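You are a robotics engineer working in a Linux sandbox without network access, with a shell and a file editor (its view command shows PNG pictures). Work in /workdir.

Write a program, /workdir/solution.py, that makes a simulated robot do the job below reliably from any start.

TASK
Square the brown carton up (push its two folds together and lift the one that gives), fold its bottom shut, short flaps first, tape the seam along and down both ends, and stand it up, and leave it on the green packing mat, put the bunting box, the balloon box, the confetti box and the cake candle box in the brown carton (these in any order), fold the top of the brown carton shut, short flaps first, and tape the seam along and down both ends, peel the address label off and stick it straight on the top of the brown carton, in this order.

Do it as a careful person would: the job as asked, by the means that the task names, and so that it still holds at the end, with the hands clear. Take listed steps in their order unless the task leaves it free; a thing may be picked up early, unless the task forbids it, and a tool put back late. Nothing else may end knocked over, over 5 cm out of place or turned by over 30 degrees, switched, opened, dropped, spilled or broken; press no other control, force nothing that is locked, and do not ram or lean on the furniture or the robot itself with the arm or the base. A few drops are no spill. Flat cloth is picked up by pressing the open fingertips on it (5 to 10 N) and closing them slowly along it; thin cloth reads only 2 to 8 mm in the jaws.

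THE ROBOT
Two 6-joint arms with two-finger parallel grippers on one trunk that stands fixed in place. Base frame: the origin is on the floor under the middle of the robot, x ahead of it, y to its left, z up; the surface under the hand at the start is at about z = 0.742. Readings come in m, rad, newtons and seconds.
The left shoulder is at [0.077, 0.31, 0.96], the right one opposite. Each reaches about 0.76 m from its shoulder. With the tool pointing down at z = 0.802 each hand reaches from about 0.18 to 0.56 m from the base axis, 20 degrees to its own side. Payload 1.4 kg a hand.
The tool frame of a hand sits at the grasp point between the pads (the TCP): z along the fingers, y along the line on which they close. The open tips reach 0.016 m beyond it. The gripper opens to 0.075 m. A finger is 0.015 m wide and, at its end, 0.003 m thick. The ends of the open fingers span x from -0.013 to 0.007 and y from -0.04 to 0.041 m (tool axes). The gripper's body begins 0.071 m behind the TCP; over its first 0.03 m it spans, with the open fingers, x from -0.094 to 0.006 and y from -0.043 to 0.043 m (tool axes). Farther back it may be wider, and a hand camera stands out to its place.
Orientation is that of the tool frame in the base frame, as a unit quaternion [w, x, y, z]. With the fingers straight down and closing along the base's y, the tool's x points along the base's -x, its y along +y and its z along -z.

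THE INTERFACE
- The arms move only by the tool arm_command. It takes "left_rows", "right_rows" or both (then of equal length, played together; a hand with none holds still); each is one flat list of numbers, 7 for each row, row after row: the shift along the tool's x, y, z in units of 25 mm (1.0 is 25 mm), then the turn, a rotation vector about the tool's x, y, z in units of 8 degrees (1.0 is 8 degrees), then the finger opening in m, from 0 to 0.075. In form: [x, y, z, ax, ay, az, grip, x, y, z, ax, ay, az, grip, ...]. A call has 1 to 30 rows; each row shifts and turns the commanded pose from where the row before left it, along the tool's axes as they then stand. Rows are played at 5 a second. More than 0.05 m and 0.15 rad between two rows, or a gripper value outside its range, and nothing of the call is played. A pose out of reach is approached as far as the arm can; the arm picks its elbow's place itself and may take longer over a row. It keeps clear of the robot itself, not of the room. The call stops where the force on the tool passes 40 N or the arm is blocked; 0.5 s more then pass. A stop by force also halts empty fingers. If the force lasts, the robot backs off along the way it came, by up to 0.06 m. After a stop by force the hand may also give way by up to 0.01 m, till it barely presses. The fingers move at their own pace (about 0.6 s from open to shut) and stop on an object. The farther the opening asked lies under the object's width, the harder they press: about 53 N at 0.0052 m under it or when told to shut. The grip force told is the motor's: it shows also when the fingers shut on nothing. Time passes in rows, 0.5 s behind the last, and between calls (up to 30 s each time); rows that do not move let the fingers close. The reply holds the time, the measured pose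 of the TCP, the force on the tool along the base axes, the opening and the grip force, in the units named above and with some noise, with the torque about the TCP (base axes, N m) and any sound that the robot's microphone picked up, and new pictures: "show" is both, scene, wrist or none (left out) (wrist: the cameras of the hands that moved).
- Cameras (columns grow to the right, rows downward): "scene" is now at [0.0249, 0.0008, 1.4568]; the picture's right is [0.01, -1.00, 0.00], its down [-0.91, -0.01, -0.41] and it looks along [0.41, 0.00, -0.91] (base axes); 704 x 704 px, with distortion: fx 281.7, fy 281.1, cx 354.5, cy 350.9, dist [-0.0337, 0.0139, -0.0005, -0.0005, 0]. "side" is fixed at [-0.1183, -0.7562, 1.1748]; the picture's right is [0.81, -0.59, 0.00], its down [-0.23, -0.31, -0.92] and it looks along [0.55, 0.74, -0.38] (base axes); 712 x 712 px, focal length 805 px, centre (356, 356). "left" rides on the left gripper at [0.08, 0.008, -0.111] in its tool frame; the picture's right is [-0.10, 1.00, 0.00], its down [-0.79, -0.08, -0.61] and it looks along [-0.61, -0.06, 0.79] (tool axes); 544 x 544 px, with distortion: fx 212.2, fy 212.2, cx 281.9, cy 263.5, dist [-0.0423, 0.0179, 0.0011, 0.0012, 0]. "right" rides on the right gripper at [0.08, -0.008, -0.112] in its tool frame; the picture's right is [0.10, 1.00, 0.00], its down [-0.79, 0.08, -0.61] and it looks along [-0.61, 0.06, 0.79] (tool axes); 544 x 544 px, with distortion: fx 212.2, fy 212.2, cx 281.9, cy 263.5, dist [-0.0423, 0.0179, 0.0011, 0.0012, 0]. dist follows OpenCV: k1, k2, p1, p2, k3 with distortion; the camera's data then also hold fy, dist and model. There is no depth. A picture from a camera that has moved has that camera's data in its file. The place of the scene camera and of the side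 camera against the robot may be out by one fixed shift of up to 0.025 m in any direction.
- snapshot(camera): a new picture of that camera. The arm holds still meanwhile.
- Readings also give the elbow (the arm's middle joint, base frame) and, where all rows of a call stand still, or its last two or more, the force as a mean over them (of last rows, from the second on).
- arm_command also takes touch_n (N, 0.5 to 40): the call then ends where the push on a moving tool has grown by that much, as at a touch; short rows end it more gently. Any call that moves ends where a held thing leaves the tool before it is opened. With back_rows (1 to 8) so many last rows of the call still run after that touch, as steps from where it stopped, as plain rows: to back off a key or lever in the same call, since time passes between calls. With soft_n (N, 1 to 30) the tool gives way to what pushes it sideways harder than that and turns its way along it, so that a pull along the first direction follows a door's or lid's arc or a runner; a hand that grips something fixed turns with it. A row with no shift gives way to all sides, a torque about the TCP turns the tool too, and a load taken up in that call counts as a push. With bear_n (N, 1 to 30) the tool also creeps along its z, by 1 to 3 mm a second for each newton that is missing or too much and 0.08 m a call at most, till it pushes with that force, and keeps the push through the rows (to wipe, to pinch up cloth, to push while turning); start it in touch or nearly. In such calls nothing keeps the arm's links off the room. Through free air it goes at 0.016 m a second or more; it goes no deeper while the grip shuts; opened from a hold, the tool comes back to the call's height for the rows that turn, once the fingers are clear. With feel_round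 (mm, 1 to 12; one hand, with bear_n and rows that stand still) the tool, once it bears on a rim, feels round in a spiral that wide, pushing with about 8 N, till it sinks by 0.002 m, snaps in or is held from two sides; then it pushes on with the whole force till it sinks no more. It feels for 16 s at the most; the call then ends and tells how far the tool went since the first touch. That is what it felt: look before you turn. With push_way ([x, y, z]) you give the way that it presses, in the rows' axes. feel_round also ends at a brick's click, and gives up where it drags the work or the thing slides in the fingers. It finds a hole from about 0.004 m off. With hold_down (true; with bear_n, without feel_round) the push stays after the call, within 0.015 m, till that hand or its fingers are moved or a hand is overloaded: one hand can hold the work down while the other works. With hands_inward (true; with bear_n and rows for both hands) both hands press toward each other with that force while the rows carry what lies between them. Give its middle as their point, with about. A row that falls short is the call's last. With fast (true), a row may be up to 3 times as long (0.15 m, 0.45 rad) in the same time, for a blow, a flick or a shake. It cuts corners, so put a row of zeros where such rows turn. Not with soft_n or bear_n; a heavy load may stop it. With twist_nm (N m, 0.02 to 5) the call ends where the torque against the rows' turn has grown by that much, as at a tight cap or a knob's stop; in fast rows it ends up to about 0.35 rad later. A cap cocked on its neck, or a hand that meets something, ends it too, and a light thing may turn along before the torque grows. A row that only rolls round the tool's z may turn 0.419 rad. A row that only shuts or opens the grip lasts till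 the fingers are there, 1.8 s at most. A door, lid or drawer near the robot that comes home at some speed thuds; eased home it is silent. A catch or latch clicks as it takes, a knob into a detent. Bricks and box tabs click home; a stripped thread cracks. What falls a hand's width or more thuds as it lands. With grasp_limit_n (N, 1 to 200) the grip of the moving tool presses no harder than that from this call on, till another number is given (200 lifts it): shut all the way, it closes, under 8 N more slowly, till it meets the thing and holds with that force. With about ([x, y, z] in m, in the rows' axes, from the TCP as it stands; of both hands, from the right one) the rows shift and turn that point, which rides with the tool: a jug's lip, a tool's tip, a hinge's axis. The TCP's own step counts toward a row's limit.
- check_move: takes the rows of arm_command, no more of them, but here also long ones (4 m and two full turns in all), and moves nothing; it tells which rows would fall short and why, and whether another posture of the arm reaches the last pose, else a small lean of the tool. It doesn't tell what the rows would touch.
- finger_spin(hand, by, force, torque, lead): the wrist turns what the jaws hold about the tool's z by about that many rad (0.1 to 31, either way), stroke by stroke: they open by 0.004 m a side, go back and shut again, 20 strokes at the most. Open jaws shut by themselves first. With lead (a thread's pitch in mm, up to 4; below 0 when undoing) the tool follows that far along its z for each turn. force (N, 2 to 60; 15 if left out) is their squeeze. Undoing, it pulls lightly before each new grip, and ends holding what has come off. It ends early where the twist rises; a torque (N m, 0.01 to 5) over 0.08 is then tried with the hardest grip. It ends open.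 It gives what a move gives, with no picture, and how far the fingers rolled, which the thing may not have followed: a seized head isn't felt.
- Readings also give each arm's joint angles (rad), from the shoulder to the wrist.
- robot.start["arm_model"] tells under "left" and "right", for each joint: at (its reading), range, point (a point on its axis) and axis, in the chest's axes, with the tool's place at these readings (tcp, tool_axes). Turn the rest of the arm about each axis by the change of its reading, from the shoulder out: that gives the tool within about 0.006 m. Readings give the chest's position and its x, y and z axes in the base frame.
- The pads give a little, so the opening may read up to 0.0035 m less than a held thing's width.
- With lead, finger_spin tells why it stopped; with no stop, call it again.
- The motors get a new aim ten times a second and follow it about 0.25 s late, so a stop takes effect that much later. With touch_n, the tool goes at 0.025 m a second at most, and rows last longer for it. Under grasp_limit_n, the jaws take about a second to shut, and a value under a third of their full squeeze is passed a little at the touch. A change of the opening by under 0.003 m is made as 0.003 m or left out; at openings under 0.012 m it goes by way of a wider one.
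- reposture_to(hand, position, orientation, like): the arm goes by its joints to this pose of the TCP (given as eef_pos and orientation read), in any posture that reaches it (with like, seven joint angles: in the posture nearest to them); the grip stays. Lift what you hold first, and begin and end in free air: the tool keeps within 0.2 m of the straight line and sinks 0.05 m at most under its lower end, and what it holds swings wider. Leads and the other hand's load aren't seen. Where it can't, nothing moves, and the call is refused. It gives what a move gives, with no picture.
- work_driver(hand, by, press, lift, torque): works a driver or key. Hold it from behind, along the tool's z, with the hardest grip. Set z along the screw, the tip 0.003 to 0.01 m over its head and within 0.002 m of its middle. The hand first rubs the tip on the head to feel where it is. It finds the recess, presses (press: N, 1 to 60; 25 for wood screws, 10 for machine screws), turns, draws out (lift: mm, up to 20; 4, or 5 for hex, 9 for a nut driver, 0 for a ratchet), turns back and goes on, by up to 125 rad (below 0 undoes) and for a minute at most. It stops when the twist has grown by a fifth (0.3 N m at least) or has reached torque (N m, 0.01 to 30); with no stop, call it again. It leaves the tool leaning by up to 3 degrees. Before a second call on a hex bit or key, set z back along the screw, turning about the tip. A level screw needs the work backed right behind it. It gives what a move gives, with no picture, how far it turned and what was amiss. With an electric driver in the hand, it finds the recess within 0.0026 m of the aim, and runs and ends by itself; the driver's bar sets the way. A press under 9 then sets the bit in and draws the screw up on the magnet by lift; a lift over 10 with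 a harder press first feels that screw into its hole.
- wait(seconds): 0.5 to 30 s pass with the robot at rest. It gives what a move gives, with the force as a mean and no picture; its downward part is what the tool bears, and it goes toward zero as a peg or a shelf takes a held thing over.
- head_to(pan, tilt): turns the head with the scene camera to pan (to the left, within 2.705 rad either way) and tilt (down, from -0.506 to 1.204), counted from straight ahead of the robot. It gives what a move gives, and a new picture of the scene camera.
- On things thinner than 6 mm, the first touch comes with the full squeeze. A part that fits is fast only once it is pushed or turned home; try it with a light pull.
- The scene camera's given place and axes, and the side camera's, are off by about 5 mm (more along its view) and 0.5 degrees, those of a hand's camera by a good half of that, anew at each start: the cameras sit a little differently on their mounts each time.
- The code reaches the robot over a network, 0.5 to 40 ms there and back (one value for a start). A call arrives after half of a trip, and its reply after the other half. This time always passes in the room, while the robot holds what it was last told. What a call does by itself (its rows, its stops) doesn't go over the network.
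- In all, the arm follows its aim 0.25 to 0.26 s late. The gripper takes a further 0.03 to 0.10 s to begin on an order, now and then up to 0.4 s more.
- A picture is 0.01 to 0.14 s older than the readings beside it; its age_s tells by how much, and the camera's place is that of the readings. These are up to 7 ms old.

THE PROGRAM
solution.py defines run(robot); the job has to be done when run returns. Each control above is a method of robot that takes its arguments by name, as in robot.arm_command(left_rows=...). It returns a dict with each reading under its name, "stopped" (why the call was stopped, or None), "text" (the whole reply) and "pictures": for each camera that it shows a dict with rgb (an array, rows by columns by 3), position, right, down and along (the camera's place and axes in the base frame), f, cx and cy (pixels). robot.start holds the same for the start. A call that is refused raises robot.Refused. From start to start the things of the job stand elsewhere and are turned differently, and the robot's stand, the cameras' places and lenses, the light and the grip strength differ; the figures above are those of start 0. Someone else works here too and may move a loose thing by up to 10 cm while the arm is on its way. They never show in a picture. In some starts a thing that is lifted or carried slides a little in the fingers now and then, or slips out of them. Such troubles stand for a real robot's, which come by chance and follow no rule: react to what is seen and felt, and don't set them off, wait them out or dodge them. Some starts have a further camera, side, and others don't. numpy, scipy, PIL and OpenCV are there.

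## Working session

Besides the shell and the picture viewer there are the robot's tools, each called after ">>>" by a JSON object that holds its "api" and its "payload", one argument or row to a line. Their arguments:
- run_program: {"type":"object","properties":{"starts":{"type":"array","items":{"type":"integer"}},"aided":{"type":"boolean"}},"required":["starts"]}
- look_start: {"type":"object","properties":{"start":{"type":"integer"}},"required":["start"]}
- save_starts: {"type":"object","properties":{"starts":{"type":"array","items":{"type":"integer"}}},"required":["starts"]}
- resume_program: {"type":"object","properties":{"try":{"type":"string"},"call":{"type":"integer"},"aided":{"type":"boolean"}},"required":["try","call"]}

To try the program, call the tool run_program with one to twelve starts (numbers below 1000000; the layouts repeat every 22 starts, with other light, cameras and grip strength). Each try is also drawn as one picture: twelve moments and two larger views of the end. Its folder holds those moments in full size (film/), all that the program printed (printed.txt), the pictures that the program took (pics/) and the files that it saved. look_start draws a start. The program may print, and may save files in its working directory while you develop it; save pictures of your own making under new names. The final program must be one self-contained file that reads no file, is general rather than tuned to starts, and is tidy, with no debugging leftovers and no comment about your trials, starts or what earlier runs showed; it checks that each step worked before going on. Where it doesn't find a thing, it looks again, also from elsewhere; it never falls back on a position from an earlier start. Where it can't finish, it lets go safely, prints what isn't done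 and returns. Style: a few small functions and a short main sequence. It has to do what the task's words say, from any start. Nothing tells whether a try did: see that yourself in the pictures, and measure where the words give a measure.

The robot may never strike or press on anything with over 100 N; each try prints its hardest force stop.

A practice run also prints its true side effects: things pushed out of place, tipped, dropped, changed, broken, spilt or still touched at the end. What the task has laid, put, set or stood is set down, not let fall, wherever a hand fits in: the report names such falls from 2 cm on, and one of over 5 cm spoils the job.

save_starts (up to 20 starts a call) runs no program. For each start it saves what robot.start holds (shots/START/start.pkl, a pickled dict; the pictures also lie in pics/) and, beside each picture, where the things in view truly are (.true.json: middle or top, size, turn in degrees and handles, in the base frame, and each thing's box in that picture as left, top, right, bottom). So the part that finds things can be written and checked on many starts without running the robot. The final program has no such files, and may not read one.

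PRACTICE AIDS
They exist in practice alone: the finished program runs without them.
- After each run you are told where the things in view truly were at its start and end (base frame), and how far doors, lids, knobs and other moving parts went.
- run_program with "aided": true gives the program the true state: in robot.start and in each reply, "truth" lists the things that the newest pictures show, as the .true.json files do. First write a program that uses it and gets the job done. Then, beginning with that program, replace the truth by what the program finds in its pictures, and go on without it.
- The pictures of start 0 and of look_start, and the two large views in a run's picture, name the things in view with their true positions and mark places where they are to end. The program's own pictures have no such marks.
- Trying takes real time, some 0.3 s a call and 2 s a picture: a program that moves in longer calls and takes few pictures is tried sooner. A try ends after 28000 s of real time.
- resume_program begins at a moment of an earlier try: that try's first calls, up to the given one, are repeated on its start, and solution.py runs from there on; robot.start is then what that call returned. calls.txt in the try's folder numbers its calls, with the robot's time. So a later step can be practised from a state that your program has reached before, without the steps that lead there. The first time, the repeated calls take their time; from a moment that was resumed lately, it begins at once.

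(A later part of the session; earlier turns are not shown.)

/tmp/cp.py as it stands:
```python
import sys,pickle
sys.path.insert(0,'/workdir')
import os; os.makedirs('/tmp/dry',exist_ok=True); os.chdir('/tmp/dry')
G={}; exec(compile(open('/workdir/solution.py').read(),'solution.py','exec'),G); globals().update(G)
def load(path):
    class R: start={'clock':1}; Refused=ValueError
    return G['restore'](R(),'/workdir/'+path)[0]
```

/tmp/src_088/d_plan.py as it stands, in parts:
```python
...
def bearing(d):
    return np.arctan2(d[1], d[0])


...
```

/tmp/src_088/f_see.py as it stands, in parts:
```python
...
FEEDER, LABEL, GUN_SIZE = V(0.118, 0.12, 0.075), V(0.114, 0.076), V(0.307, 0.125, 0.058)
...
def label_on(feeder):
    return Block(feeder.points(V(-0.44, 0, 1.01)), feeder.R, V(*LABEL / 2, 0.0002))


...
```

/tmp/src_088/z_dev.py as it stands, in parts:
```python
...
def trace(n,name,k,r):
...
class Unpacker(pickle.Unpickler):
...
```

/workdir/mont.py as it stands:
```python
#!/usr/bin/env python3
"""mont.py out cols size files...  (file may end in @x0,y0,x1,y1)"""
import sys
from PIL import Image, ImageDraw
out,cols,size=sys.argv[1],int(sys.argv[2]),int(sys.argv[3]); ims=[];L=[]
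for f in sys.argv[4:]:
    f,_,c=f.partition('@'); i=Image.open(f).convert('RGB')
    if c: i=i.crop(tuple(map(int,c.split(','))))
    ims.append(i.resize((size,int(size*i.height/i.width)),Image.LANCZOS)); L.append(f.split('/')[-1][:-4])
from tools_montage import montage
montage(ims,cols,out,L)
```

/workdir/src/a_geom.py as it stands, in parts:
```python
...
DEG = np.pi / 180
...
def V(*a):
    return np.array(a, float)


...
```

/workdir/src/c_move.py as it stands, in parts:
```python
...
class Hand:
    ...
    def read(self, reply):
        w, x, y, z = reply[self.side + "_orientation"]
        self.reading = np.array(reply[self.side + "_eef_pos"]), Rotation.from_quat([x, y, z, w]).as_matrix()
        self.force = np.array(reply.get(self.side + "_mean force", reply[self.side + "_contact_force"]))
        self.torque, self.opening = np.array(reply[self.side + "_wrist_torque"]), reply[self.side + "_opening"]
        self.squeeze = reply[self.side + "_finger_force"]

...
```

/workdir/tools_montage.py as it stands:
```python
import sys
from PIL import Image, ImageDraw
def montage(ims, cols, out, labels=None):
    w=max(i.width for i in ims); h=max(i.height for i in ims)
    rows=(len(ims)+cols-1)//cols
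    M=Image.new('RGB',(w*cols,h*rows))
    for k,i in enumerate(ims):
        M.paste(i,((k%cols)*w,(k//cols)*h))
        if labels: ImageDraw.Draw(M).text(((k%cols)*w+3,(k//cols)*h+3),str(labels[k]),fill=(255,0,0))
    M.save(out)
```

```bash
cd /workdir && cat > /tmp/lab.py <<'E'
exec(open('/tmp/cp.py').read())
import glob
_print(FEEDER,LABEL)
for d in sorted(glob.glob('/workdir/runs/090_start*')):
    cps=sorted(glob.glob(d+'/cp_*.pkl'))
    st=Unpacker(open(cps[10],'rb')).load()
    t=st['truth']['address label']; f=st['truth']['label feeder']; b=label_on(st['rig']['things']['feeder']); u=b.R
    _print(d[-2:],'label',t['centre'],t['yaw'],t['tilt'],'err',((b.p-st['rig']['off']-t['centre'])@u*1000).round(1),'yaw %.0f'%(bearing(u[:,0])/DEG),'label-feeder',((V(*t['centre'])-f['centre'])@u*1000).round(1),f['size'])
    L=[l for l in open(d+'/trace.txt') if 'peel' in l and 'snapshot' not in l]
    for a,c in zip(L,L[1:]):
        if 'peel/grip' in c: _print('      ',a.split('|')[1].strip(),'->',c.split('|')[1].strip())
E
python3 /tmp/lab.py; grep -n "def look_again\|def closer\|def refind\|def .*wrist\|wrist_log" src/*.py
```

```text
[0.118 0.12  0.075] [0.114 0.076]
22 label [0.647, 0.21, 0.816] -52.0 0 err [-0.4  1.2 -0.6] yaw 37 label-feeder [-26.4  -0.3  39. ] [0.12, 0.118, 0.075]
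       L tip [603 190 817] f [-1  2  0] o 0.0300 -> L tip [606 191 824] f [0 0 3] o 0.0000
23 label [0.622, 0.313, 0.816] -90.0 0 err [-2.8 -0.6 -0.6] yaw 1 label-feeder [-26.    0.3  39. ] [0.12, 0.118, 0.075]
24 label [0.678, 0.318, 0.816] -56.0 0 err [-0.1  0.8 -0.6] yaw 32 label-feeder [-25.8  -1.5  39. ] [0.12, 0.118, 0.075]
       L tip [633 294 816] f [-1  0  1] o 0.0300 -> L tip [637 295 826] f [-2 -1  4] o 0.0000
25 label [0.562, 0.404, 0.816] -77.0 0 err [-0.3 -0.6 -0.6] yaw 13 label-feeder [-26.7   0.1  39. ] [0.12, 0.118, 0.075]
26 label [0.778, 0.402, 0.816] -127.0 0 err [ 0.1  1.4 -0.6] yaw -38 label-feeder [-26.4  -0.3  39. ] [0.12, 0.118, 0.075]
       L tip [742 431 818] f [-3 -1  1] o 0.0301 -> L tip [743 431 820] f [-3 -1  3] o 0.0000
27 label [0.662, 0.307, 0.815] -85.0 0 err [-13.8  -0.5   0.4] yaw 4 label-feeder [-13.    0.8  38. ] [0.12, 0.118, 0.075]
       L tip [592 300 819] f [-1  0  0] o 0.0301 -> L tip [593 300 818] f [-1  0  1] o 0.0000
       L tip [594 303 817] f [-1  0  0] o 0.0301 -> L tip [596 302 820] f [-2  0  2] o 0.0000
28 label [0.559, 0.29, 0.815] -100.0 0 err [ 0.8 -0.9  0.4] yaw -9 label-feeder [-26.5   0.8  38. ] [0.12, 0.118, 0.075]
       L tip [515 295 815] f [-1 -1  2] o 0.0300 -> L tip [521 295 826] f [-3  1  4] o 0.0000
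29 label [0.562, 0.345, 0.816] -98.0 0 err [-1.1 -0.6 -0.6] yaw -9 label-feeder [-26.3  -0.2  39. ] [0.12, 0.118, 0.075]
       L tip [518 351 815] f [-2  0  1] o 0.0301 -> L tip [525 351 826] f [-2  1  3] o 0.0000
40 label [0.569, 0.35, 0.816] -94.0 0 err [-0.7 -0.5 -0.6] yaw -4 label-feeder [-26.1   0.3  39. ] [0.12, 0.118, 0.075]
       L tip [528 348 816] f [-1  0  1] o 0.0299 -> L tip [534 348 826] f [-2  0  3] o 0.0000
41 label [0.581, 0.296, 0.816] -109.0 0 err [-1.2  0.2 -0.6] yaw -20 label-feeder [-26.6   0.   39. ] [0.12, 0.118, 0.075]
       L tip [526 311 816] f [-1 -1  0] o 0.0300 -> L tip [531 309 827] f [-4  2  5] o 0.0000
42 label [0.576, 0.301, 0.816] -88.0 0 err [ 0.1 -0.1 -0.6] yaw 2 label-feeder [-26.    0.1  39. ] [0.12, 0.118, 0.075]
       L tip [526 298 816] f [-1  0  0] o 0.0300 -> L tip [531 298 825] f [-1  0  3] o 0.0000
43 label [0.631, 0.358, 0.816] -123.0 0 err [ 1.5  0.5 -0.6] yaw -36 label-feeder [-26.6  -0.8  39. ] [0.12, 0.118, 0.075]
       L tip [590 380 816] f [-2 -1  0] o 0.0300 -> L tip [593 379 825] f [-1  0  3] o 0.0000
src/f_watch.py:47:    wrist_log(rig, hand, name, share)  # DEV
```

```bash
cd /workdir && cat src/f_watch.py src/k_boxes.py
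```

```text
# ---------------------------------------------------------------- keeping an eye on the table

def head_view(rig):
    cam = Camera(rig.call("snapshot", camera="scene")["pictures"]["scene"])
    return View(cam.moved(rig.head_error, cam.p), np.vstack([hand.body(hand.pose) for hand in rig.hands]))


def other_views(rig):
    """Turn the head to one way after the other, and place each of its pictures by the mat."""
    for pan, tilt in ((0, 1.15), (0, 0.95), (0.3, 1.1), (-0.3, 1.1), (0, 1.1)):
        cam = Camera(rig.call("head_to", pan=pan, tilt=tilt)["pictures"]["scene"])
        if rig.mat is None:
            rig.mat = find_mat(cam)
            if rig.mat is None:
                continue
            calibrate(rig)
        fit = fit_to_mat(cam, rig.mat, cam.p, np.r_[[0.02] * 3, [0.012] * 3], rough=True)
        if fit is not None and rig.drawings is None:
            rig.head_error = fit[0]
        if rig.head_error is not None:
            yield head_view(rig)


def find_thing(view, mat, name):
    if name == "feeder":
        return find_feeder(view, table_zone(view.cam, mat, (-0.15, 0), (0.42, 0.66)))
    zone = table_zone(view.cam, mat)
    return find_gun(view, zone) if name == "gun" else find_block(view, name, BOXES[name], zone)


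def still_there(view, mat, name, thing):
    """How well the picture agrees with the thing lying where it did, from 0 to 1."""
    zone = table_zone(view.cam, thing.p, (-0.2, -0.2), (0.2, 0.2)) & table_zone(view.cam, mat)
    if name == "gun":
        return view.agreement(reds_in(view, zone), [thing.p + points @ thing.R.T for points in GUN_PARTS[:2]])
    mask = view.patch("dark" if name == "feeder" else name, zone)
    return 0.0 if mask is None else view.agreement(mask, [thing.points(CORNERS)])


def reach_for(rig, hand, name, pose, blocks):
    """Bring the hand over the pose in which it is to grip this thing, and make sure that the thing is still there."""
    rig.travel(hand, raised(pose, 0.06), blocks)
    rig.settle({hand: raised(pose, 0.045)}, within=0.002)
    share = still_there(View(rig.look(hand)), rig.mat, name, rig.things[name])
    wrist_log(rig, hand, name, share)  # DEV
    if share < 0.45:
        raise Failed(f"the {name} has moved")


def find_flat_carton(view, mat):
    flat, votes = Carton(V(0, 0, MAT_TOP + BOARD), LYING), view.votes(view.coloured("carton"))
    mask = view.patch("carton", table_zone(view.cam, mat, (-0.3, -0.3), (0.25, 0.3)))
    if mask is None:
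        return None
    return flat.placed(*best_place(view, mask, flat.middle[2], lambda p, R: view.match(votes, flat.placed(p, R).blocks()), np.arange(-150, 30, 10)))


def outline(cam, carton, rim):
    """The pixels that the carton covers, and so many more round it."""
    hull = cv2.convexHull(cam.pixel(np.vstack([block.points(CORNERS) for block in carton.blocks()])).astype(np.int32))
    return cv2.dilate(cv2.fillConvexPoly(np.zeros(cam.image.shape[:2], np.uint8), hull, 1), np.ones((2 * rim + 1,) * 2)) > 0


def on_board(cam, mask, board):
    rays = cam.ray(np.argwhere(mask)[:, ::-1] * 1.0) if mask.any() else np.zeros((0, 3))
    return cam.p + rays * (((board.points(-X) - cam.p) @ board.R[:, 0]) / (rays @ board.R[:, 0]))[:, None]


def survey(rig):
    """Find the mat, measure the hands and the head against it, and find the things."""
    rig.swing({hand: parked(hand) for hand in rig.hands})
    for view in other_views(rig):
        found = {name: find_thing(view, rig.mat, name) for name in [*BOXES, "gun", "feeder"] if name not in rig.things}
        rig.things.update({name: thing for name, thing in found.items() if thing}, board=find_board(view, rig.mat))
        rig.carton = find_flat_carton(view, rig.mat)
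        if rig.carton and all(found.values()):
            drawn = view.coloured("carton") & ~outline(view.cam, rig.carton, 3) & table_zone(view.cam, rig.mat, (0.16, -0.42), (1.2, 0.5))
            rig.drawings, rig.gun_home = on_board(view.cam, drawn, rig.things["board"]), rig.things["gun"]
            return
    raise Failed("not all things were found")


def carton_votes(rig, view):
    """For each pixel, 1 where it shows the carton, -1 where it doesn't, and 0 where it can't tell."""
    unknown = (view.dark | np.any([view.coloured(name) for name in BOXES], 0)).astype(np.uint8)
    if rig.carton.shut(TOP):
        cv2.fillConvexPoly(unknown, cv2.convexHull(view.cam.pixel(label_spot(rig.carton).points(CORNERS * 1.2)).astype(np.int32)), 1)
    other = np.zeros_like(unknown)
    columns, rows = view.cam.pixel(rig.drawings).round().astype(int).clip(0, V(*other.shape[::-1]).astype(int) - 1).T
    other[rows, columns] = 1
    if "gun" in rig.things:
        roll = view.cam.pixel(rig.things["gun"].p + GUN_PARTS[2] * 1.1 @ rig.things["gun"].R.T)
        cv2.fillConvexPoly(other, cv2.convexHull(roll.astype(np.int32)), 1)
    return view.votes(view.coloured("carton"), unknown > 0) * (cv2.dilate(other, np.ones((3, 3))) == 0)


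def misfit(view, votes, carton):
    """The pixels that speak against the carton standing so, as a share of those that it covers."""
    solids = [block.points(CORNERS) for block in carton.blocks()]
    brown, other = (cv2.erode((votes * sign > 0).astype(np.float32), np.ones((3, 3))) for sign in (1, -1))
    brown *= outline(view.cam, carton, 25)
    return (view.cover(other, solids) + brown.sum() - view.cover(brown, solids)) / max(view.cover(abs(votes), solids), 1)


def confirm(rig, carton):
    """Make sure that the carton still stands where it was seen."""
    view = head_view(rig)
    wrong = misfit(view, carton_votes(rig, view), carton)
    say('   confirm %.3f' % wrong)  # DEV
    if wrong > 0.09:
        raise Failed("the carton has moved")


def shows_tape(view, carton):
    """Whether a strip of stronger colour runs along the whole seam."""
    spots = carton.top + np.linspace(-0.09, 0.09, 10)[:, None, None] * carton.seam + V(-0.01, 0.01, -0.06, 0.06)[:, None] * cross(Z, carton.seam)
    strength = sample(view.strength, view.cam.pixel(spots))
    say('   tape', strength.T[:, ::3].ravel().round(2))  # DEV
    return (strength[:, :2].mean(1) > np.median(strength[:, 2:]) + 0.1).mean() > 0.85


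def label_spot(carton):
    """The label as it is to lie: on the near half of the top, along the seam."""
    return Block(carton.top + 0.033 * cross(Z, carton.seam), rot(bearing(carton.seam) * Z), V(*LABEL / 2, 0.0002))


def shows_label(view, label):
    """Whether it is mostly white there, but for the end that may stand out over an edge."""
    uv = view.cam.pixel(label.points(np.array(list(product(np.linspace(-0.3, 0.8, 12), np.linspace(-0.8, 0.8, 9), [0])))))
    white = (sample(view.strength, uv) < 0.17) & (sample(view.light, uv) > 0.65)
    say('   label share %.2f' % white.mean())  # DEV
    return white.mean() > 0.6


def follow_things(rig, view):
    """Find again those things on the table that no longer lie where they did, unless an arm hides them."""
    for name in [*BOXES, "gun", "feeder"]:
        if name in rig.things and view.cover((~view.bare).astype(np.float32), [rig.things[name].points(CORNERS)]) > 60:
            continue
        if name not in rig.stowed and (name not in rig.things or still_there(view, rig.mat, name, rig.things[name]) < 0.72):
            thing = find_thing(view, rig.mat, name)
            say('   refind', name, name in rig.things and (still_there(view, rig.mat, name, rig.things[name]), rig.things[name].p), thing and (still_there(view, rig.mat, name, thing), thing.p))  # DEV
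            if thing and still_there(view, rig.mat, name, thing) > 0.6:
                rig.things[name] = thing


def tipped(carton):
    """The carton as it would lie or stand if it had tipped over toward the robot or away from it."""
    for angle in (np.pi / 2, -np.pi / 2):
        fallen = carton.placed(carton.middle, rot(carton.seam * angle) @ carton.R)
        lowest = min(block.points(CORNERS)[:, 2].min() for block in fallen.blocks())
        yield fallen.but(p=fallen.p + (MAT_TOP - lowest) * Z)


def anywhere(view, votes, guess):
    """Of all turns of the guess, each moved onto the largest brown patch, the one that fits best."""
    mask = view.patch("carton", (votes > 0) & table_zone(view.cam, guess.middle, (-0.3, -0.35), (0.3, 0.35)))
    if mask is None:
        return guess

    def moved(turn):
        carton = guess.placed(guess.middle, rot(turn * Z) @ guess.R)
        here, there = (view.cam.on_level(np.argwhere(part).mean(0)[::-1], guess.middle[2]) for part in (outline(view.cam, carton, 0), mask))
        return carton.but(p=carton.p + there - here)

    return max(map(moved, np.arange(-84, 85, 6) * DEG), key=lambda carton: view.match(votes, carton.blocks()))


def best_fit(view, votes, expected, before):
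    """The carton that the picture shows: as expected, as before, tipped over, or any of these elsewhere."""
    fits = [fit_carton(view, votes, expected)]
    if misfit(view, votes, fits[0][0]) > 0.02 or not fits[0][0].like(expected, 0.03, 8 * DEG):
        guesses = [expected] + [before] * (not (before.like(expected, 0.01) and abs(before.skew - expected.skew) < 0.2))
        if expected.skew > 60 * DEG and abs(before.R[2] @ expected.R[2]) > 0.5:
            guesses += tipped(before)
        fits += [fit_carton(view, votes, start) for start in guesses[1:] + [anywhere(view, votes, guess) for guess in guesses]]
    return max(fits, key=lambda fit: fit[1])[0]


def see(rig, expected, before):
    """Look how the carton stands now, with other turns of the head where it doesn't show plainly."""
    for view in joined([head_view(rig)], other_views(rig)):
        follow_things(rig, view)
        votes = carton_votes(rig, view)
        rig.carton = best_fit(view, votes, expected, before)
        seen_log(rig, view, votes, expected, before, rig.carton)  # DEV
        if misfit(view, votes, rig.carton) < 0.06:
            return rig.carton
        expected, before = rig.carton, expected
    raise Failed("the carton doesn't show as it should")


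# ---------------------------------------------------------------- the boxes

def box_grip(box, pitch, along, opening, roll=0):
    """The pose that has the box between the pads, along so far from its middle, the fingers pointing down toward its x."""
    height = max(box.half[2] - 0.008, 0.019 - box.half[2] + 0.4 * opening * abs(np.sin(roll * DEG)))
    return box.p + box.R @ V(along, 0, height), box.R @ rot(roll * DEG * X) @ lean(0, pitch), opening


def both_ways(box):
    return box, Block(box.p, box.R @ rot(np.pi * Z), box.half)


def filling(box):
    """Balls of no size all over the box."""
    return np.column_stack([box.points(np.array(list(product((-1, -0.5, 0, 0.5, 1), (-1, 0, 1), (-1, 1))))), np.zeros(30)])


def take_box(rig, hand, name, pose, blocks):
    """Grip the box in this pose and lift it."""
    reach_for(rig, hand, name, pose, blocks)
    rig.move({hand: [pose]}, speed=0.08, rest=1)
    rig.grip(hand, 0.0, grasp_limit_n=12)
    check_grip(hand, name)
    corners = rig.things.pop(name).points(np.array(list(product((-1, 0, 1), (-1, 1), (-1, 1)))))
    hand.hold(np.column_stack([(corners - pose[0]) @ pose[1], np.zeros(len(corners))]), 0.4, source=pose)
    rig.move({hand: [raised(pose, 0.06)[:2]]}, speed=0.1)
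    check_grip(hand, name)


def check_grip(hand, name):
    if abs(hand.opening + 0.001 - BOXES[name][1]) > 0.005:
        raise Failed(f"the {name} isn't in the fingers")


def easy_to_take(hand, box, around):
    """Whether the slanting grip with which a box is laid in the carton has room here."""
    return any(margin(hand, [pick, raised(pick, 0.06)], around, floor=0.006) > 0.006
               for pick in [box_grip(side, 50, 0.015, OPEN) for side in both_ways(box)])


def lies_well(rig, hand, name, box, reserved):
    """Whether a box that lies so is out of the reserved blocks, and easy to take."""
    others = [thing for key, thing in rig.things.items() if key != name]
    return min(block.clearance(filling(box)) for block in reserved) > 0.004 and easy_to_take(hand, box, others + reserved[1:])


def set_aside(rig, carton, hand, name, reserved):
    """Move the box to the nearest spot where it lies well."""
    box, blocks = rig.things[name], carton.blocks()
    others = [thing for key, thing in rig.things.items() if key != name]

    def free(there):
        P, roomy = filling(there)[:, :3] - rig.mat, Block(there.p, there.R, there.half + (0.008, 0.008, 0))
        return (P[:, 0].min() > -0.185 and abs(P[:, 1]).max() < 0.625
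                and min(block.clearance(filling(there)) for block in others + blocks) > 0.035 and lies_well(rig, hand, name, roomy, reserved))

    spots = [Block(V(x, hand.s * y, box.p[2]), rot(yaw * DEG * Z), box.half)
             for x in rig.mat[0] + np.arange(-0.15, 0.2, 0.02) for y in np.arange(0.25, 0.71, 0.025) for yaw in (0, 90, 45, -45)]
    spots.sort(key=lambda there: np.linalg.norm(there.p - box.p) - 0.5 * abs(there.p[1]))
    picks = [(pitch, box_grip(start, pitch, 0, OPEN, roll))
             for roll in (0, 12, -12, 22, -22) for pitch in (85, 65, 45) for start in both_ways(box)]
    picks = [(pitch, pick) for pitch, pick in picks if margin(hand, [raised(pick, 0.06), pick], others + blocks) > 0.004][:3]
    ways = ([pick, *[raised(box_grip(end, pitch, 0, OPEN), height) for height in (0.06, 0.002)]]
            for there in filter(free, spots) for pitch, pick in picks for end in both_ways(there))
    pick, _, place = choose(hand, ways, others + blocks, enough=0.004)
    take_box(rig, hand, name, pick, blocks)
    set_down(rig, hand, place, blocks)
    return carton


def stowing(hand, carton, box, row):
    """Ways to lay a box flat in the carton's half that is farther from the hand, in the far row (1) or the near one (-1)."""
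    onward, away = -hand.s * carton.seam, cross(carton.seam, Z)
    middle = carton.middle + onward * (LONG / 2 - 0.009 - box.half[0]) - (TALL / 2 - 1.5 * BOARD - box.half[2]) * Z
    places = ((0.038, 15), (0.034, 12), (0.03, 8)) if row > 0 else ((0.027, 6), (0.023, 0))
    for (across, tilt), pitch, grip in product(places, (50, 45, 55, 40), (0.064, 0.056, 0.072)):
        there = Block(middle + row * across * away + box.half[1] * np.sin(tilt * DEG) * Z,
                      rot(row * tilt * DEG * -carton.seam) @ rot(bearing(onward) * Z), box.half)
        along = min(grip - (middle - carton.middle) @ onward, box.half[0] - 0.012)
        pose = box_grip(there, pitch, along, 2 * box.half[1] + 0.006)
        yield there, (pitch, along), [(pose[0] + height * Z - row * away * inward, *pose[1:])
                                      for height, inward in ((0.195, across), (0.14, across), (0.09, 0.7 * across), (0.045, 0.005), (0, 0))]


def stow(rig, carton, hand, name, row):
    """Put one box in the carton; on its way down to the near row, it shoves its neighbour to the far wall."""
    box, blocks = rig.things[name], carton.blocks()
    around = [thing for key, thing in rig.things.items() if key != name] + blocks
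    inside = blocks + [Block(carton.spot(*block.p), carton.R @ block.R, block.half) for block in rig.stowed.values()]
    offers = []
    for there, grip, path in stowing(hand, carton, box, row):
        room = margin(hand, path, inside, floor=-0.005)
        for side in both_ways(box):
            pick = box_grip(side, *grip, OPEN)
            offers.append((min(room + 0.005, margin(hand, [pick, raised(pick, 0.06)], around)), pick, there, path))
    room, pick, there, path = max(offers, key=lambda offer: offer[0])
    say('   stow', name, '%.3f' % room, why(hand, path, inside), '|', why(hand, [pick, raised(pick, 0.06)], around))  # DEV
    if room < -0.003:
        raise Failed(f"there is no room to put the {name} in")
    take_box(rig, hand, name, pick, blocks)
    rig.travel(hand, (*path[0][:2], 0.0), blocks)
    rig.settle({hand: path[0][:2]}, within=0.002)
    confirm(rig, carton)
    down, away = [pose[:2] for pose in path[1:]], cross(carton.seam, Z)
    if row < 0:
        low = raised(down[-1], 2 * list(rig.stowed.values())[-1].half[2] - 0.008)
        down[-1:-1] = [low, (low[0] + away * ((carton.middle - there.p) @ away - 0.004), low[1]), low]
    rig.move({hand: down[:2]}, speed=0.08)
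    for nearer in (0, 0.006, 0.011):
        rig.move({hand: [(p - nearer * away, R) for p, R in down[2:]]}, speed=0.08, rest=1)
        check_grip(hand, name)
        if hand.pose[0][2] < down[-1][0][2] + 0.01:
            break
    else:
        raise Failed(f"the {name} doesn't go down")
    hand.hold()
    rig.stowed[name] = Block((V(*there.p[:2], MAT_TOP + 2 * BOARD + box.half[2]) + 0.008 * (row > 0) * away - carton.p) @ carton.R,
                             carton.R.T @ rot(bearing(carton.seam) * Z), box.half - 0.004 * Y)
    rig.grip(hand, path[-1][2])
    rig.move({hand: path[-2::-1]}, speed=0.1)
    return carton
```

```bash
cd /workdir && cat > /tmp/lab.py <<'E'
exec(open('/tmp/cp.py').read())
import glob,json
for d in ['/workdir/runs/090_start27']:
    cps=sorted(glob.glob(d+'/cp_*.pkl')); last=None
    for cp in cps[:34]:
        st=Unpacker(open(cp,'rb')).load()
        t=st['truth']['address label']; f=st['truth']['label feeder']
        k=(t['centre'],t['yaw'],t['tilt'],f['centre'],f['yaw'])
        if k!=last: _print(cp[-9:],st['n'],k)
        last=k
for p in sorted(glob.glob('/workdir/shots/*/pics/*scene.true.json')+glob.glob('/workdir/shots/*/*scene.true.json')):
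    T=json.load(open(p)); T=T if isinstance(T,list) else T.get('things',T); T={t['name']:t for t in T}
    if 'address label' in T and 'label feeder' in T: _print(p.split('/')[3],round(np.linalg.norm((V(*T['address label']['centre'])-T['label feeder']['centre'])[:2])*1000),end='; ')
E
python3 /tmp/lab.py; echo; sed -n 1,40p runs/090_start27/log.txt | cut -c1-200
```

```text
cp_00.pkl 29 ([0.649, 0.306, 0.816], -86.0, 0, [0.675, 0.307, 0.777], -86.0)
cp_02.pkl 60 ([0.662, 0.307, 0.815], -85.0, 0, [0.675, 0.307, 0.777], -86.0)
13 26; 19 27; 3 27; 7 26; 
frame off [-0.011 -0.002  0.   ] side True
== cp 00 call 29
> set_aside balloon box
   wrist balloon box 0.97 [ 1.  1. -1.]
   refind balloon box False (np.float64(0.9196015312336872), array([ 0.292, -0.475,  0.758]))
[45] C [0.453, 0.031, 0.744] y-68.0 t0
     guess d [2 1 0] yaw -0.4 skew 0.0 flaps [-4] | fit d [2 1 0] yaw -0.0 skew 0.0 flaps [0] misfit 0.005
== cp 01 call 45
> set_aside cake candle box
   wrist cake candle box 0.94 [0. 1. 0.]
   refind cake candle box False (np.float64(0.9079463044534142), array([0.53 , 0.325, 0.751]))
[60] C [0.453, 0.031, 0.744] y-68.0 t0
     guess d [2 1 0] yaw 0.0 skew 0.0 flaps [0] | fit d [2 1 0] yaw 0.0 skew 0.0 flaps [0] misfit 0.005
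== cp 02 call 60
== cp 03 call 60
> raise_flap
   confirm 0.006
[87] C [0.453, 0.031, 0.744] y-68.0 t0
     guess d [2 1 0] yaw -0.1 skew 0.0 flaps [0] | fit d [2 0 0] yaw -0.0 skew 0.0 flaps [0] misfit 0.004
== cp 04 call 87
> shift
   confirm 0.005
[97] C [0.488, 0.08, 0.744] y-89.0 t0
     guess d [ 3 -5  0] yaw -0.5 skew 0.0 flaps [1] | fit d [2 0 0] yaw -0.0 skew 0.0 flaps [0] misfit 0.007
== cp 05 call 97
> fold_walls
[105] folded L [0.366 0.013 0.752] [-4. -2. 14.] R [ 0.479 -0.045  0.892] [-2. -2. -0.] C [0.487, 0.083, 0.744] y-88.0 t0 bB=-34 rwall=86
[111] C [0.487, 0.083, 0.744] y-88.0 t0
     guess d [ 2 -1  2] yaw -0.9 skew 1.8 flaps [0] | fit d [3 1 0] yaw -0.0 skew 0.0 flaps [0] misfit 0.002
== cp 06 call 111
> shift
   confirm 0.005
[121] C [0.485, -0.019, 0.744] y-90.0 t0 bB=-34
     guess d [6 0 2] yaw -0.0 skew 2.8 flaps [1] | fit d [ 2  1 -1] yaw -0.2 skew 0.0 flaps [-1] misfit 0.002
== cp 07 call 121
> fold_walls
[131] folded L [0.365 0.029 0.751] [ 4. -1. 11.] R [ 0.472 -0.027  0.854] [ -4. -12.  13.] C [0.502, -0.005, 0.744] y-87.0 t0 bB=-34 fT=1 lwall=135 rwall=135
[137] C [0.502, -0.004, 0.744] y-87.0 t0
     guess d [-15  -4   1] yaw -2.9 skew 7.3 flaps [-3] | fit d [ 1 -1  0] yaw -0.0 skew 0.0 flaps [0] misfit 0.003
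== cp 08 call 137
```

```bash
cd /workdir && sed -n 1,40p runs/090_start23/log.txt | cut -c1-220; grep -n "def along_edges" -A14 src/f_see.py; grep -n "PRINT\|^> \|refind gun\|seat" runs/090_start25/log.txt | cut -c1-200 | head -40
```

```text
frame off [-0.009  0.001  0.   ] side True
== cp 00 call 29
> set_aside balloon box
   wrist balloon box 0.02 [-78. -29.   0.]
PRINT the balloon box has moved: looking again
!! trouble the balloon box has moved ['make_room', 'g', 'set_aside', 'take_box', 'reach_for']
   refind balloon box (np.float64(0.014449927033538893), array([ 0.376, -0.303,  0.758])) (np.float64(0.8976162862325767), array([ 0.456, -0.274,  0.758]))
[37] C [0.467, 0.039, 0.744] y-58.0 t0
     guess d [3 2 0] yaw 0.8 skew 0.0 flaps [6] | fit d [0 1 0] yaw -0.0 skew 0.0 flaps [0] misfit 0.002
== cp 01 call 37
> set_aside cake candle box
   wrist cake candle box 0.94 [-1.  0.  0.]
   refind cake candle box False (np.float64(0.9026364645710854), array([0.423, 0.303, 0.751]))
[53] C [0.467, 0.039, 0.744] y-58.0 t0
     guess d [0 1 0] yaw -0.0 skew 0.0 flaps [0] | fit d [0 1 0] yaw -0.0 skew 0.0 flaps [0] misfit 0.001
== cp 02 call 53
> set_aside balloon box
   wrist balloon box 0.97 [ 1. -0.  0.]
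   [59] stop: stopped in row 3 (right hand): the held thing left the tool; the commanded pose is now the measured one
PRINT a move was stopped: looking again
!! trouble a move was stopped ['make_room', 'g', 'set_aside', 'take_box', 'move', 'move', 'play', 'play']
   refind balloon box False (np.float64(0.9007873543008585), array([ 0.456, -0.27 ,  0.758]))
[66] C [0.467, 0.039, 0.744] y-58.0 t0
     guess d [0 1 0] yaw 0.0 skew 0.0 flaps [0] | fit d [0 1 0] yaw 0.0 skew 0.0 flaps [0] misfit 0.002
== cp 03 call 66
> set_aside balloon box
   wrist balloon box 0.94 [ 2. -0.  0.]
PRINT the balloon box isn't in the fingers: looking again
!! trouble the balloon box isn't in the fingers ['make_room', 'g', 'set_aside', 'take_box', 'check_grip']
[77] C [0.467, 0.039, 0.744] y-58.0 t0
     guess d [0 1 0] yaw 0.0 skew 0.0 flaps [0] | fit d [0 1 0] yaw 0.0 skew 0.0 flaps [0] misfit 0.001
== cp 04 call 77
> set_aside balloon box
   wrist balloon box 0.85 [-0. -4.  0.]
PRINT the balloon box isn't in the fingers: looking again
!! trouble the balloon box isn't in the fingers ['make_room', 'g', 'set_aside', 'take_box', 'check_grip']
[87] C [0.467, 0.039, 0.744] y-58.0 t0
     guess d [0 1 0] yaw -0.1 skew 0.0 flaps [0] | fit d [0 1 0] yaw -0.0 skew 0.0 flaps [0] misfit 0.002
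== cp 05 call 87
> set_aside balloon box
62:    def along_edges(self, blocks):
63-        """How well the edges of these blocks, as far as they don't hide each other, lie on the picture's edges."""
64-        P = np.concatenate([block.points(EDGES[block.half[abs(EDGES[:, 0] - EDGES[:, 1]).argmax(1)] > 0.005]) for block in blocks])
65-        uv, rays = self.cam.pixel(P), ((P[:, 1:] + P[:, :-1]) / 2 - self.cam.p).reshape(-1, 3)
66-        seen = np.ones(len(rays), bool)
67-        for block in blocks:
68-            d, eye = block.R.T @ rays.T + 1e-9, ((self.cam.p - block.p) @ block.R)[:, None]
69-            middle, half = -eye / d, block.half[:, None] / abs(d)
70-            enter = (middle - half).max(0)
71-            seen &= (enter > (middle + half).min(0)) | (enter > 0.999)
72-        values = np.nan_to_num(sample(self.edges, (uv[:, 1:] + uv[:, :-1]) / 2)) * np.linalg.norm(np.diff(uv, axis=1), axis=2)
73-        return float(values.ravel() @ seen)
74-
75-    def fluting(self, flap):
76-        """How much the picture flickers along the flap's free edge, where the card's flutes show."""
3:> set_aside bunting box
9:> set_aside balloon box
16:> raise_flap
21:> shift
26:> fold_walls
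31:> fold_walls
36:> shift
41:> fold_walls
47:> move_gun
50:PRINT a move was stopped: looking again
52:   refind gun False (np.float64(0.9192373256895569), array([ 0.537, -0.375,  0.769]))
56:> move_gun
58:   refind gun (np.float64(0.7076387222064632), array([ 0.491, -0.423,  0.769])) (np.float64(0.9032340216531195), array([ 0.486, -0.427,  0.769]))
62:> upend
69:> fold_right
75:> fold_left
83:> slide
89:> tuck
96:> fold_long
100:> tape
103:PRINT a move was stopped: looking again
105:   refind gun False None
109:   refind gun False None
110:   refind gun False None
111:   refind gun False None
112:   refind gun False None
113:   refind gun False None
114:PRINT the gun doesn't show: looking again
116:   refind gun False None
120:   refind gun False None
121:   refind gun False None
122:   refind gun False None
123:   refind gun False None
124:   refind gun False None
125:PRINT the gun doesn't show: looking again
127:   refind gun False None
131:   refind gun False None
132:   refind gun False None
133:   refind gun False None
134:   refind gun False None
```

```bash
cd /workdir && cat src/j_gun.py; sed -n 163,225p src/f_see.py
```

```text
# ---------------------------------------------------------------- the tape gun

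ROLLER, ROLLER_RADIUS, HANDLE, GUN_WEIGHT = V(0.1415, -0.0505, 0), 0.012, V(-0.045, -0.0175, -0.004), 3.9
GUN_CENTRE, AIMS = V(0.02, -0.005, 0), (0.003, 0.01, -0.005)
GUN = np.array([(f, -0.0175, 0, 0.019) for f in (-0.138, -0.11, -0.08, -0.05, -0.02)]
               + [(0.04 + 0.03 * np.cos(a), 0.008 + 0.03 * np.sin(a), 0, 0.029) for a in np.arange(8) * np.pi / 4]
               + [(f, l, z, 0.014) for f, l in ((0.1415, -0.0505), (0.115, -0.03)) for z in (-0.014, 0.014)])


def lying_gun(handle, yaw):
    R = rot(yaw * Z)
    return Gun(handle - R @ HANDLE, R)


def take_gun(rig, blocks, facing, then=()):
    """Grip the lying gun's handle from above, the fingers' slope toward its nose (0) or its end (180), fit to lay it then so."""
    hand, gun = rig.right, rig.things["gun"]

    def ways():
        for opening, pitch in product((0.05, 0.036), (90, 80, 70, 60, 50) if facing == 0 else (90,)):
            R = lean(facing, pitch)
            poses = [(g.p + g.R @ (HANDLE - 0.025 * X * (facing == 0)), g.R @ R, opening) for g in (gun, *then)]
            yield [raised(poses[0], 0.06), *poses]

    path = choose(hand, ways(), [thing for thing in rig.things.values() if thing is not gun] + blocks, enough=0.015)[1:]
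    reach_for(rig, hand, "gun", path[0], blocks)
    rig.move({hand: path[:1]}, speed=0.08, rest=1)
    if abs(rig.grip(hand, 0.0, grasp_limit_n=200) - 0.022) > 0.004:
        raise Failed("the fingers missed the gun's handle")
    p, R = V(*path[0][0][:2], hand.pose[0][2]), path[0][1]
    del rig.things["gun"]
    hand.hold(np.column_stack([(gun.p + GUN[:, :3] @ gun.R.T - p) @ R, GUN[:, 3]]), GUN_WEIGHT, (gun.p + gun.R @ GUN_CENTRE - p) @ R, path[0])
    return path, ((p - gun.p) @ gun.R, gun.R.T @ R)


def red_in_hand(rig):
    return View(Camera(rig.call("snapshot", camera="right")["pictures"]["right"])).coloured("red")


def check_seat(rig, seat):
    """Make sure that the hand's camera still sees the gun's red parts where it saw them first."""
    now = red_in_hand(rig)
    say('   seat %.3f' % ((now & seat).sum() / max(1, (now | seat).sum())), seat.sum(), now.sum())  # DEV
    if (now & seat).sum() < 0.8 * (now | seat).sum():
        raise Failed("the gun has slid in the fingers")


def move_gun(rig, carton, goal):
    """Lay the gun like goal."""
    gun, hand, blocks = rig.things["gun"], rig.right, carton.blocks()
    start, end = gun.p + gun.R @ HANDLE, goal.p + goal.R @ HANDLE
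    first, last = bearing(gun.R[:, 0]), bearing(goal.R[:, 0])
    path, _ = take_gun(rig, blocks, 0, [lying_gun(start + (end - start) * t, first + (last - first) * t) for t in np.linspace(0, 1, 7)[1:]])
    rig.move({hand: [raised(pose, 0.06)[:2] for pose in path]}, speed=0.08, turn=0.5)
    set_down(rig, hand, path[-1], blocks)
    rig.things["gun"] = goal
    return carton


def gun_pose(grip, roller, s, rise, force=0 * Z):
    """The hand's pose that has the roller at a point and pressing with a force, and the handle leading along s and raised by rise degrees."""
    nose, left = -s * np.cos(rise * DEG) - Z * np.sin(rise * DEG), Z * np.cos(rise * DEG) - s * np.sin(rise * DEG)
    G = np.column_stack([nose, left, cross(nose, left)])
    p = roller + G @ (grip[0] - ROLLER)
    return p, G @ grip[1], 0.0, np.r_[force, cross(roller - p, force)]


def roller_of(hand):
    return hand.body(hand.pose)[-4:-2, :3].mean(0)


def tape(rig, carton, aside, depth=0.055):
    """Roll one strip up the right wall, along the seam and down the left wall, aimed so far aside.

    The left hand starts on the two long flaps. The strip counts as whole if it was heard to unwind on each stretch,
    didn't snap on the way, and the roller went down the last wall."""
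    left, right = rig.hands
    s, away, blocks, things = carton.seam, cross(carton.seam, Z), carton.blocks(), list(rig.things.values())
    top, end, r, sounds = carton.top + aside * away, LONG / 2 + BOARD, ROLLER_RADIUS, []
    gun, facing = rig.things["gun"], left.pose[1]

    def hold(along, force, height=0.004):
        return pushing(tips(carton.top + along * s + height * Z, facing, 0.034), -force * Z)

    def roll(along, height, rise, onward=0.0, down=0.0):
        return gun_pose(grip, top + along * s + height * Z, s, rise, onward * s - down * Z)

    def stretch(*legs, reached=-np.inf):
        for leg in legs:
            rig.move(leg, speed=0.04)
            right.trim = right.trim - 0.8 * away * ((roller_of(right) - top) @ away)
        sounds.append(set(rig.heard))
        rig.heard.clear()
        if (roller_of(right) - top) @ s < reached - 0.018:
            raise Failed("the roller is stuck")

    def last_wall(rise):
        return [roll(end - 0.012, r, rise, 0, 6), roll(end, r, rise, 0, 4.5), roll(end + 0.011, 0.007, rise, 0, 1.5),
                roll(end + r + 0.002, -0.008, rise), *[roll(end + r, -down, rise, -5.5) for down in (0.015, 0.035, depth + 0.005)]]

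    rig.move({left: [hold(0.08, 9), hold(0, 9), hold(0, 20)]}, speed=0.06)
    lying, grip = take_gun(rig, blocks, 180)
    seat = red_in_hand(rig)
    rig.move({right: [raised(lying[0], 0.1)[:2]]}, speed=0.1)
    ready = roll(-end - 0.04, -depth, 90)
    rig.travel(right, ready[:3], blocks)
    rig.settle({right: ready}, within=0.002)
    gun_log(rig, carton, aside)  # DEV
    check_seat(rig, seat)
    rig.move({right: [roll(-end - r, -depth, 95), roll(-end - r, -depth, 95, 5.5)]}, speed=0.04, rest=2)
    wall = roller_of(right)
    rig.heard.clear()
    rig.move({right: [roll(-end - r, 0, 90, 5.5), roll(-end - 0.008, 0.01, 88, 3)]}, speed=0.04)
    for height in (0.001, 0.004, 0.007, 0.01):
        rig.move({right: [roll(-end - 0.004, r + height, 86, 1.5), roll(0.016 - end, r + height, 83, 1)]}, speed=0.04)
        if (roller_of(right) - wall) @ s > 0.011:
            break
    else:
        raise Failed("the roller doesn't get over the edge")
    rig.heard.discard("snap")
    stretch({right: [roll(0.016 - end, r, 83, 1, 3.5), roll(0.026 - end, r, 80, 0.8, 5.5)]}, reached=0.026 - end)
    stretch({right: [roll(-0.065, r, 75, 0, 7)]}, {right: [roll(-0.035, r, 70, 0, 7)], left: [hold(0.055, 9)]},
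            {right: [roll(0, r, 70, 0, 7)], left: [hold(0.095, 9)]}, reached=-0.005)
    gun_log(rig, carton, aside)  # DEV
    rig.move({left: [hold(0.1, 0, 0.01), hold(0.2, 0)]}, speed=0.1)
    rig.travel(left, overhead(left), blocks)
    finish = choose(right, [last_wall(rise) for rise in (22, 27, 32)], things, enough=0.02)
    stretch({right: [roll(0.03, r, 55, 0, 6.5)]}, {right: [roll(0.062, r, 40, 0, 6.5)]}, {right: finish[:1]}, reached=end - 0.012)
    gun_log(rig, carton, aside)  # DEV
    release = hold_down(rig, carton, [along * s - 0.055 * away for along in (0, -0.03)], finish + [right.command(pose) for pose in finish])
    stretch({right: finish[1:-2]})
    stretch({right: finish[-2:-1]})
    rig.move({right: finish[-1:]}, speed=0.04)
    rig.whole_strip = ("snap" not in set.union(*sounds) and all("rip" in heard for heard in sounds[:3] + [sounds[4] | rig.heard])
                       and (top - roller_of(right))[2] > depth - 0.015)
    say('   strip', rig.whole_strip, sounds, rig.heard, 'last z %.0f' % ((roller_of(right) - top)[2] * 1000))  # DEV
    rig.move({right: [roll(end + r + 0.02, -depth, 27)]}, speed=0.04)
    rig.move({left: release}, speed=0.1)
    rig.travel(left, overhead(left), blocks)
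    rig.move({right: [roll(end + 0.045, -depth - 0.005, 52), roll(end + 0.05, 0.07, 55), roll(0, 0.07, 65)]}, speed=0.1)
    set_down(rig, right, lying[0], blocks)
    rig.things["gun"] = gun
    return carton


def reds_in(view, zone):
    return cv2.morphologyEx((view.coloured("red") & zone).astype(np.uint8), cv2.MORPH_OPEN, np.ones((3, 3))) > 0


def find_gun(view, zone):
    """The gun as it lies on its side, found by its red handle and hub and its roll of tape, or None."""
    red, origin = reds_in(view, zone), V(-0.03, -0.003, 0.012)
    if red.sum() < 100:
        return None
    reds, wholes = view.votes(view.coloured("red"), view.dark), view.votes(view.coloured("red") | view.coloured("carton"), view.dark)

    def score(p, R):
        handle, hub, roll = [p + (points - origin) @ R.T for points in GUN_PARTS]
        return view.cover(reds, [handle, hub]) + view.cover(wholes, [handle, roll])

    p, R = best_place(view, red, TABLE_TOP + GUN_SIZE[2] / 2 + origin[2], score, np.arange(-180, 180, 12))
    return Gun(p - R @ origin, R) if score(p, R) > 1.5 * red.sum() else None


def find_board(view, mat):
    """The board that leans behind the mat, placed by its brown drawings; without them, the room where it could be."""
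    brown = view.coloured("carton") & (view.strength > 0.27)
    _, parts, stats, _ = cv2.connectedComponentsWithStats(brown.astype(np.uint8))
    elsewhere = np.unique(parts[~table_zone(view.cam, mat, (0.165, -0.42), (1.2, 0.5)) | cv2.dilate(view.coloured("red").astype(np.uint8), np.ones((5, 5))) > 0])
    pixels = np.argwhere(~np.isin(parts, elsewhere) & (stats[parts, cv2.CC_STAT_AREA] > 30))[:, ::-1] * 1.0
    R, foot, width = rot(BOARD_LEAN * Y), mat + V(0.175, 0, 0), 0.26
    if len(pixels) > 300:
        foot[0] = np.percentile(view.cam.on_level(pixels, TABLE_TOP + 0.017)[:, 0], 0.5) - 0.012
        rays = view.cam.ray(pixels)
        across = view.cam.p[1] + rays[:, 1] * ((foot - view.cam.p) @ R[:, 0]) / (rays @ R[:, 0])
        foot[1], width = np.percentile(across, (1, 99)).mean(), 0.22
    return Block(foot + R @ V(0.01, 0, 0.15), R, V(0.01, width, 0.15))


def loose_flaps(carton):
    """The flaps whose angle a picture has to tell."""
    if abs(carton.R[2, 1]) < 0.5:
        return [(carton.facing(Z), TOP if carton.rigid else BOTTOM)]
    return [] if carton.shut(carton.upper) else [(wall, carton.upper) for wall in WALLS]


def fit_carton(view, votes, guess):
    """The carton near guess that fits the picture best, and its score."""
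    flaps, near, skewing = loose_flaps(guess), (guess.near, guess.upper), not guess.rigid
    trust = np.r_[0.14, [0.2] * len(flaps)]

    def varied(x):
        bent = {key: min(guess.flaps[key] + angle, (77 if key[0] in ("front", "back") else 91) * DEG) for key, angle in zip(flaps, x[4:])}
        carton = guess.but(skew=max(guess.skew + x[3] * skewing, 2 * DEG), flaps={**guess.flaps, **bent})
        return carton.placed(V(*(guess.middle[:2] + x[:2]), carton.middle[2]), rot(x[2] * Z) @ guess.R)

    def score(x):
        carton = varied(x)
        flutes = view.fluting(carton.flap(*near)) if len(flaps) > 1 else 0
        return view.match(votes, carton.blocks()) + 18 * flutes - 20 * np.log1p(np.square(x[3:] / trust)).sum()

    x = search(score, np.r_[0.009, 0.009, 0.05, trust], 14, 40)
    for n, key in enumerate(flaps):
        x = max([x] + [np.where(np.arange(len(x)) == 4 + n, angle - guess.flaps[key], x) for angle in np.arange(-40, 91, 3) * DEG], key=score)
    x = x + search(lambda step: score(x + step), np.r_[0.003, 0.003, 0.02, trust / 2.5], 16, 40)
    return varied(x), score(x)
```

```bash
cd /workdir && sed -n 96,108p runs/090_start25/log.txt | cut -c1-220; grep -n "tape/\|/tape\|withdraw" runs/090_start25/trace.txt | head -24 | cut -c1-220; ls runs/090_start25/pics | grep png | awk -F_ '$1>190 && $1<300' | tr '\n' ' '; ls runs/090_start23/pics | grep png | head -30 | tr '\n' ' '
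```

```text
> fold_long
[263] long in L [0.459 0.034 0.932] [ 1. -1.  6.] R [ 0.44  -0.067  0.931] [-2. -1. 18.] C [0.394, -0.074, 0.868] y-75.0 t90 bB=90 fB=90 lB=90 lwall=87 rB=90
[268] C [0.389, -0.075, 0.868] y-75.0 t90 bB=90 fB=90 fT=4 lB=90 lwall=87 rB=90
     guess d [2 1 0] yaw -0.2 skew 0.6 flaps [] | fit d [2 1 0] yaw -0.6 skew 0.6 flaps [] misfit 0.006
> tape
   wrist gun 0.83 False
   [278] stop: stopped in row 1 (right hand): the held thing left the tool; the commanded pose is now the measured one
PRINT a move was stopped: looking again
!! trouble a move was stopped ['<lambda>', 'close', 'seal', 'g', 'tape', 'settle', 'move', 'move', 'play', 'play']
   refind gun False None
[288] C [0.372, 0.047, 0.868] y-110.0 t90
     guess d [ 23 -76   0] yaw 34.3 skew 0.0 flaps [] | fit d [1 2 0] yaw -0.0 skew 0.0 flaps [] misfit 0.010
== cp 18 call 288
145:145 297s withdraw rows3 | R tip [ 491 -340  812] f [0 0 0] o 0.0150 
146:146 298s withdraw rows5 | R tip [ 485 -332  859] f [ 0  0 -1] o 0.0150 
269:269 534s close/seal/tape rows14 | L tip [457 -54 913] f [-1  0 21] o 0.0341 
273:273 541s seal/tape/take_gun rows4 | R tip [ 463 -383  749] f [1 0 1] o 0.0495 
274:274 542s tape/take_gun/grip rows2 | R tip [ 465 -383  749] f [0 0 1] o 0.0220 
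275:275 0s seal/tape/red_in_hand snapshot right 
276:276 544s close/seal/tape rows6 | R tip [ 462 -383  847] f [ 0  0 -5] o 0.0220 roller s -494 x -148 z -55 rise 1 tq 0.32 tilt 89.2 yaw -0.7 
277:277 548s seal/tape/travel rows18 | R tip [ 534 -226 1058] f [0 0 0] o 0.0020 roller s -149 x 8 z -50 rise 90 tq -0.02 tilt 1.2 yaw -0.2 
278:278 549s seal/tape/settle rows2 | R tip [ 536 -226 1070] f [ 0  0 -1] o 0.0000 roller s -150 x 17 z -39 rise 89 tq -0.01 tilt 3.7 yaw -0.2 
279:279 550s withdraw rows3 | L tip [464 -64 932] f [1 0 6] o 0.0491 
280:280 552s withdraw rows5 | L tip [462 -58 972] f [-1  0 -1] o 0.0491 
281:281 553s withdraw rows3 | R tip [ 536 -226 1070] f [ 0  0 -1] o 0.0150 
282:282 555s withdraw rows6 | R tip [ 536 -226 1130] f [ 0  0 -1] o 0.0150 
198_scene.png 199_side.png 201_scene.png 211_scene.png 212_side.png 214_scene.png 234_scene.png 235_side.png 237_scene.png 243_side.png 244_scene.png 249_side.png 250_scene.png 258_scene.png 259_side.png 261_scene.png 268_scene.png 269_side.png 271_scene.png 278_side.png 279_scene.png 281_side.png 282_scene.png 289_scene.png 290_side.png 295_side.png 296_scene.png 000_left.png 000_right.png 000_scene.png 000_side.png 002_scene.png 004_left.png 007_left.png 009_left.png 012_left.png 015_left.png 017_left.png 021_right.png 024_right.png 026_right.png 029_right.png 031_right.png 034_right.png 036_scene.png 040_right.png 045_scene.png 046_side.png 051_left.png 065_scene.png 066_side.png 070_right.png 081_scene.png 082_side.png 087_right.png 094_scene.png 095_side.png 
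```

```bash
cd /workdir && ls runs/090_start25/pics | grep png | awk -F_ '$1>=296 && $1<330' | tr '\n' ' '; P=runs/090_start25/pics; Q=runs/090_start23/pics; F=($(ls $P | grep png | awk -F_ '$1>=297 && $1<330')); ./mont.py /tmp/m.png 3 560 $P/${F[0]} $P/${F[1]} $P/${F[2]}@150,100,650,600 $P/${F[3]} $Q/070_right.png $Q/087_right.png
```

```text
296_scene.png 300_scene.png 301_side.png 305_right.png 308_right.png 321_scene.png 322_side.png 323_scene.png 324_scene.png 325_scene.png 326_scene.png 327_scene.png 328_scene.png 329_scene.png 
```

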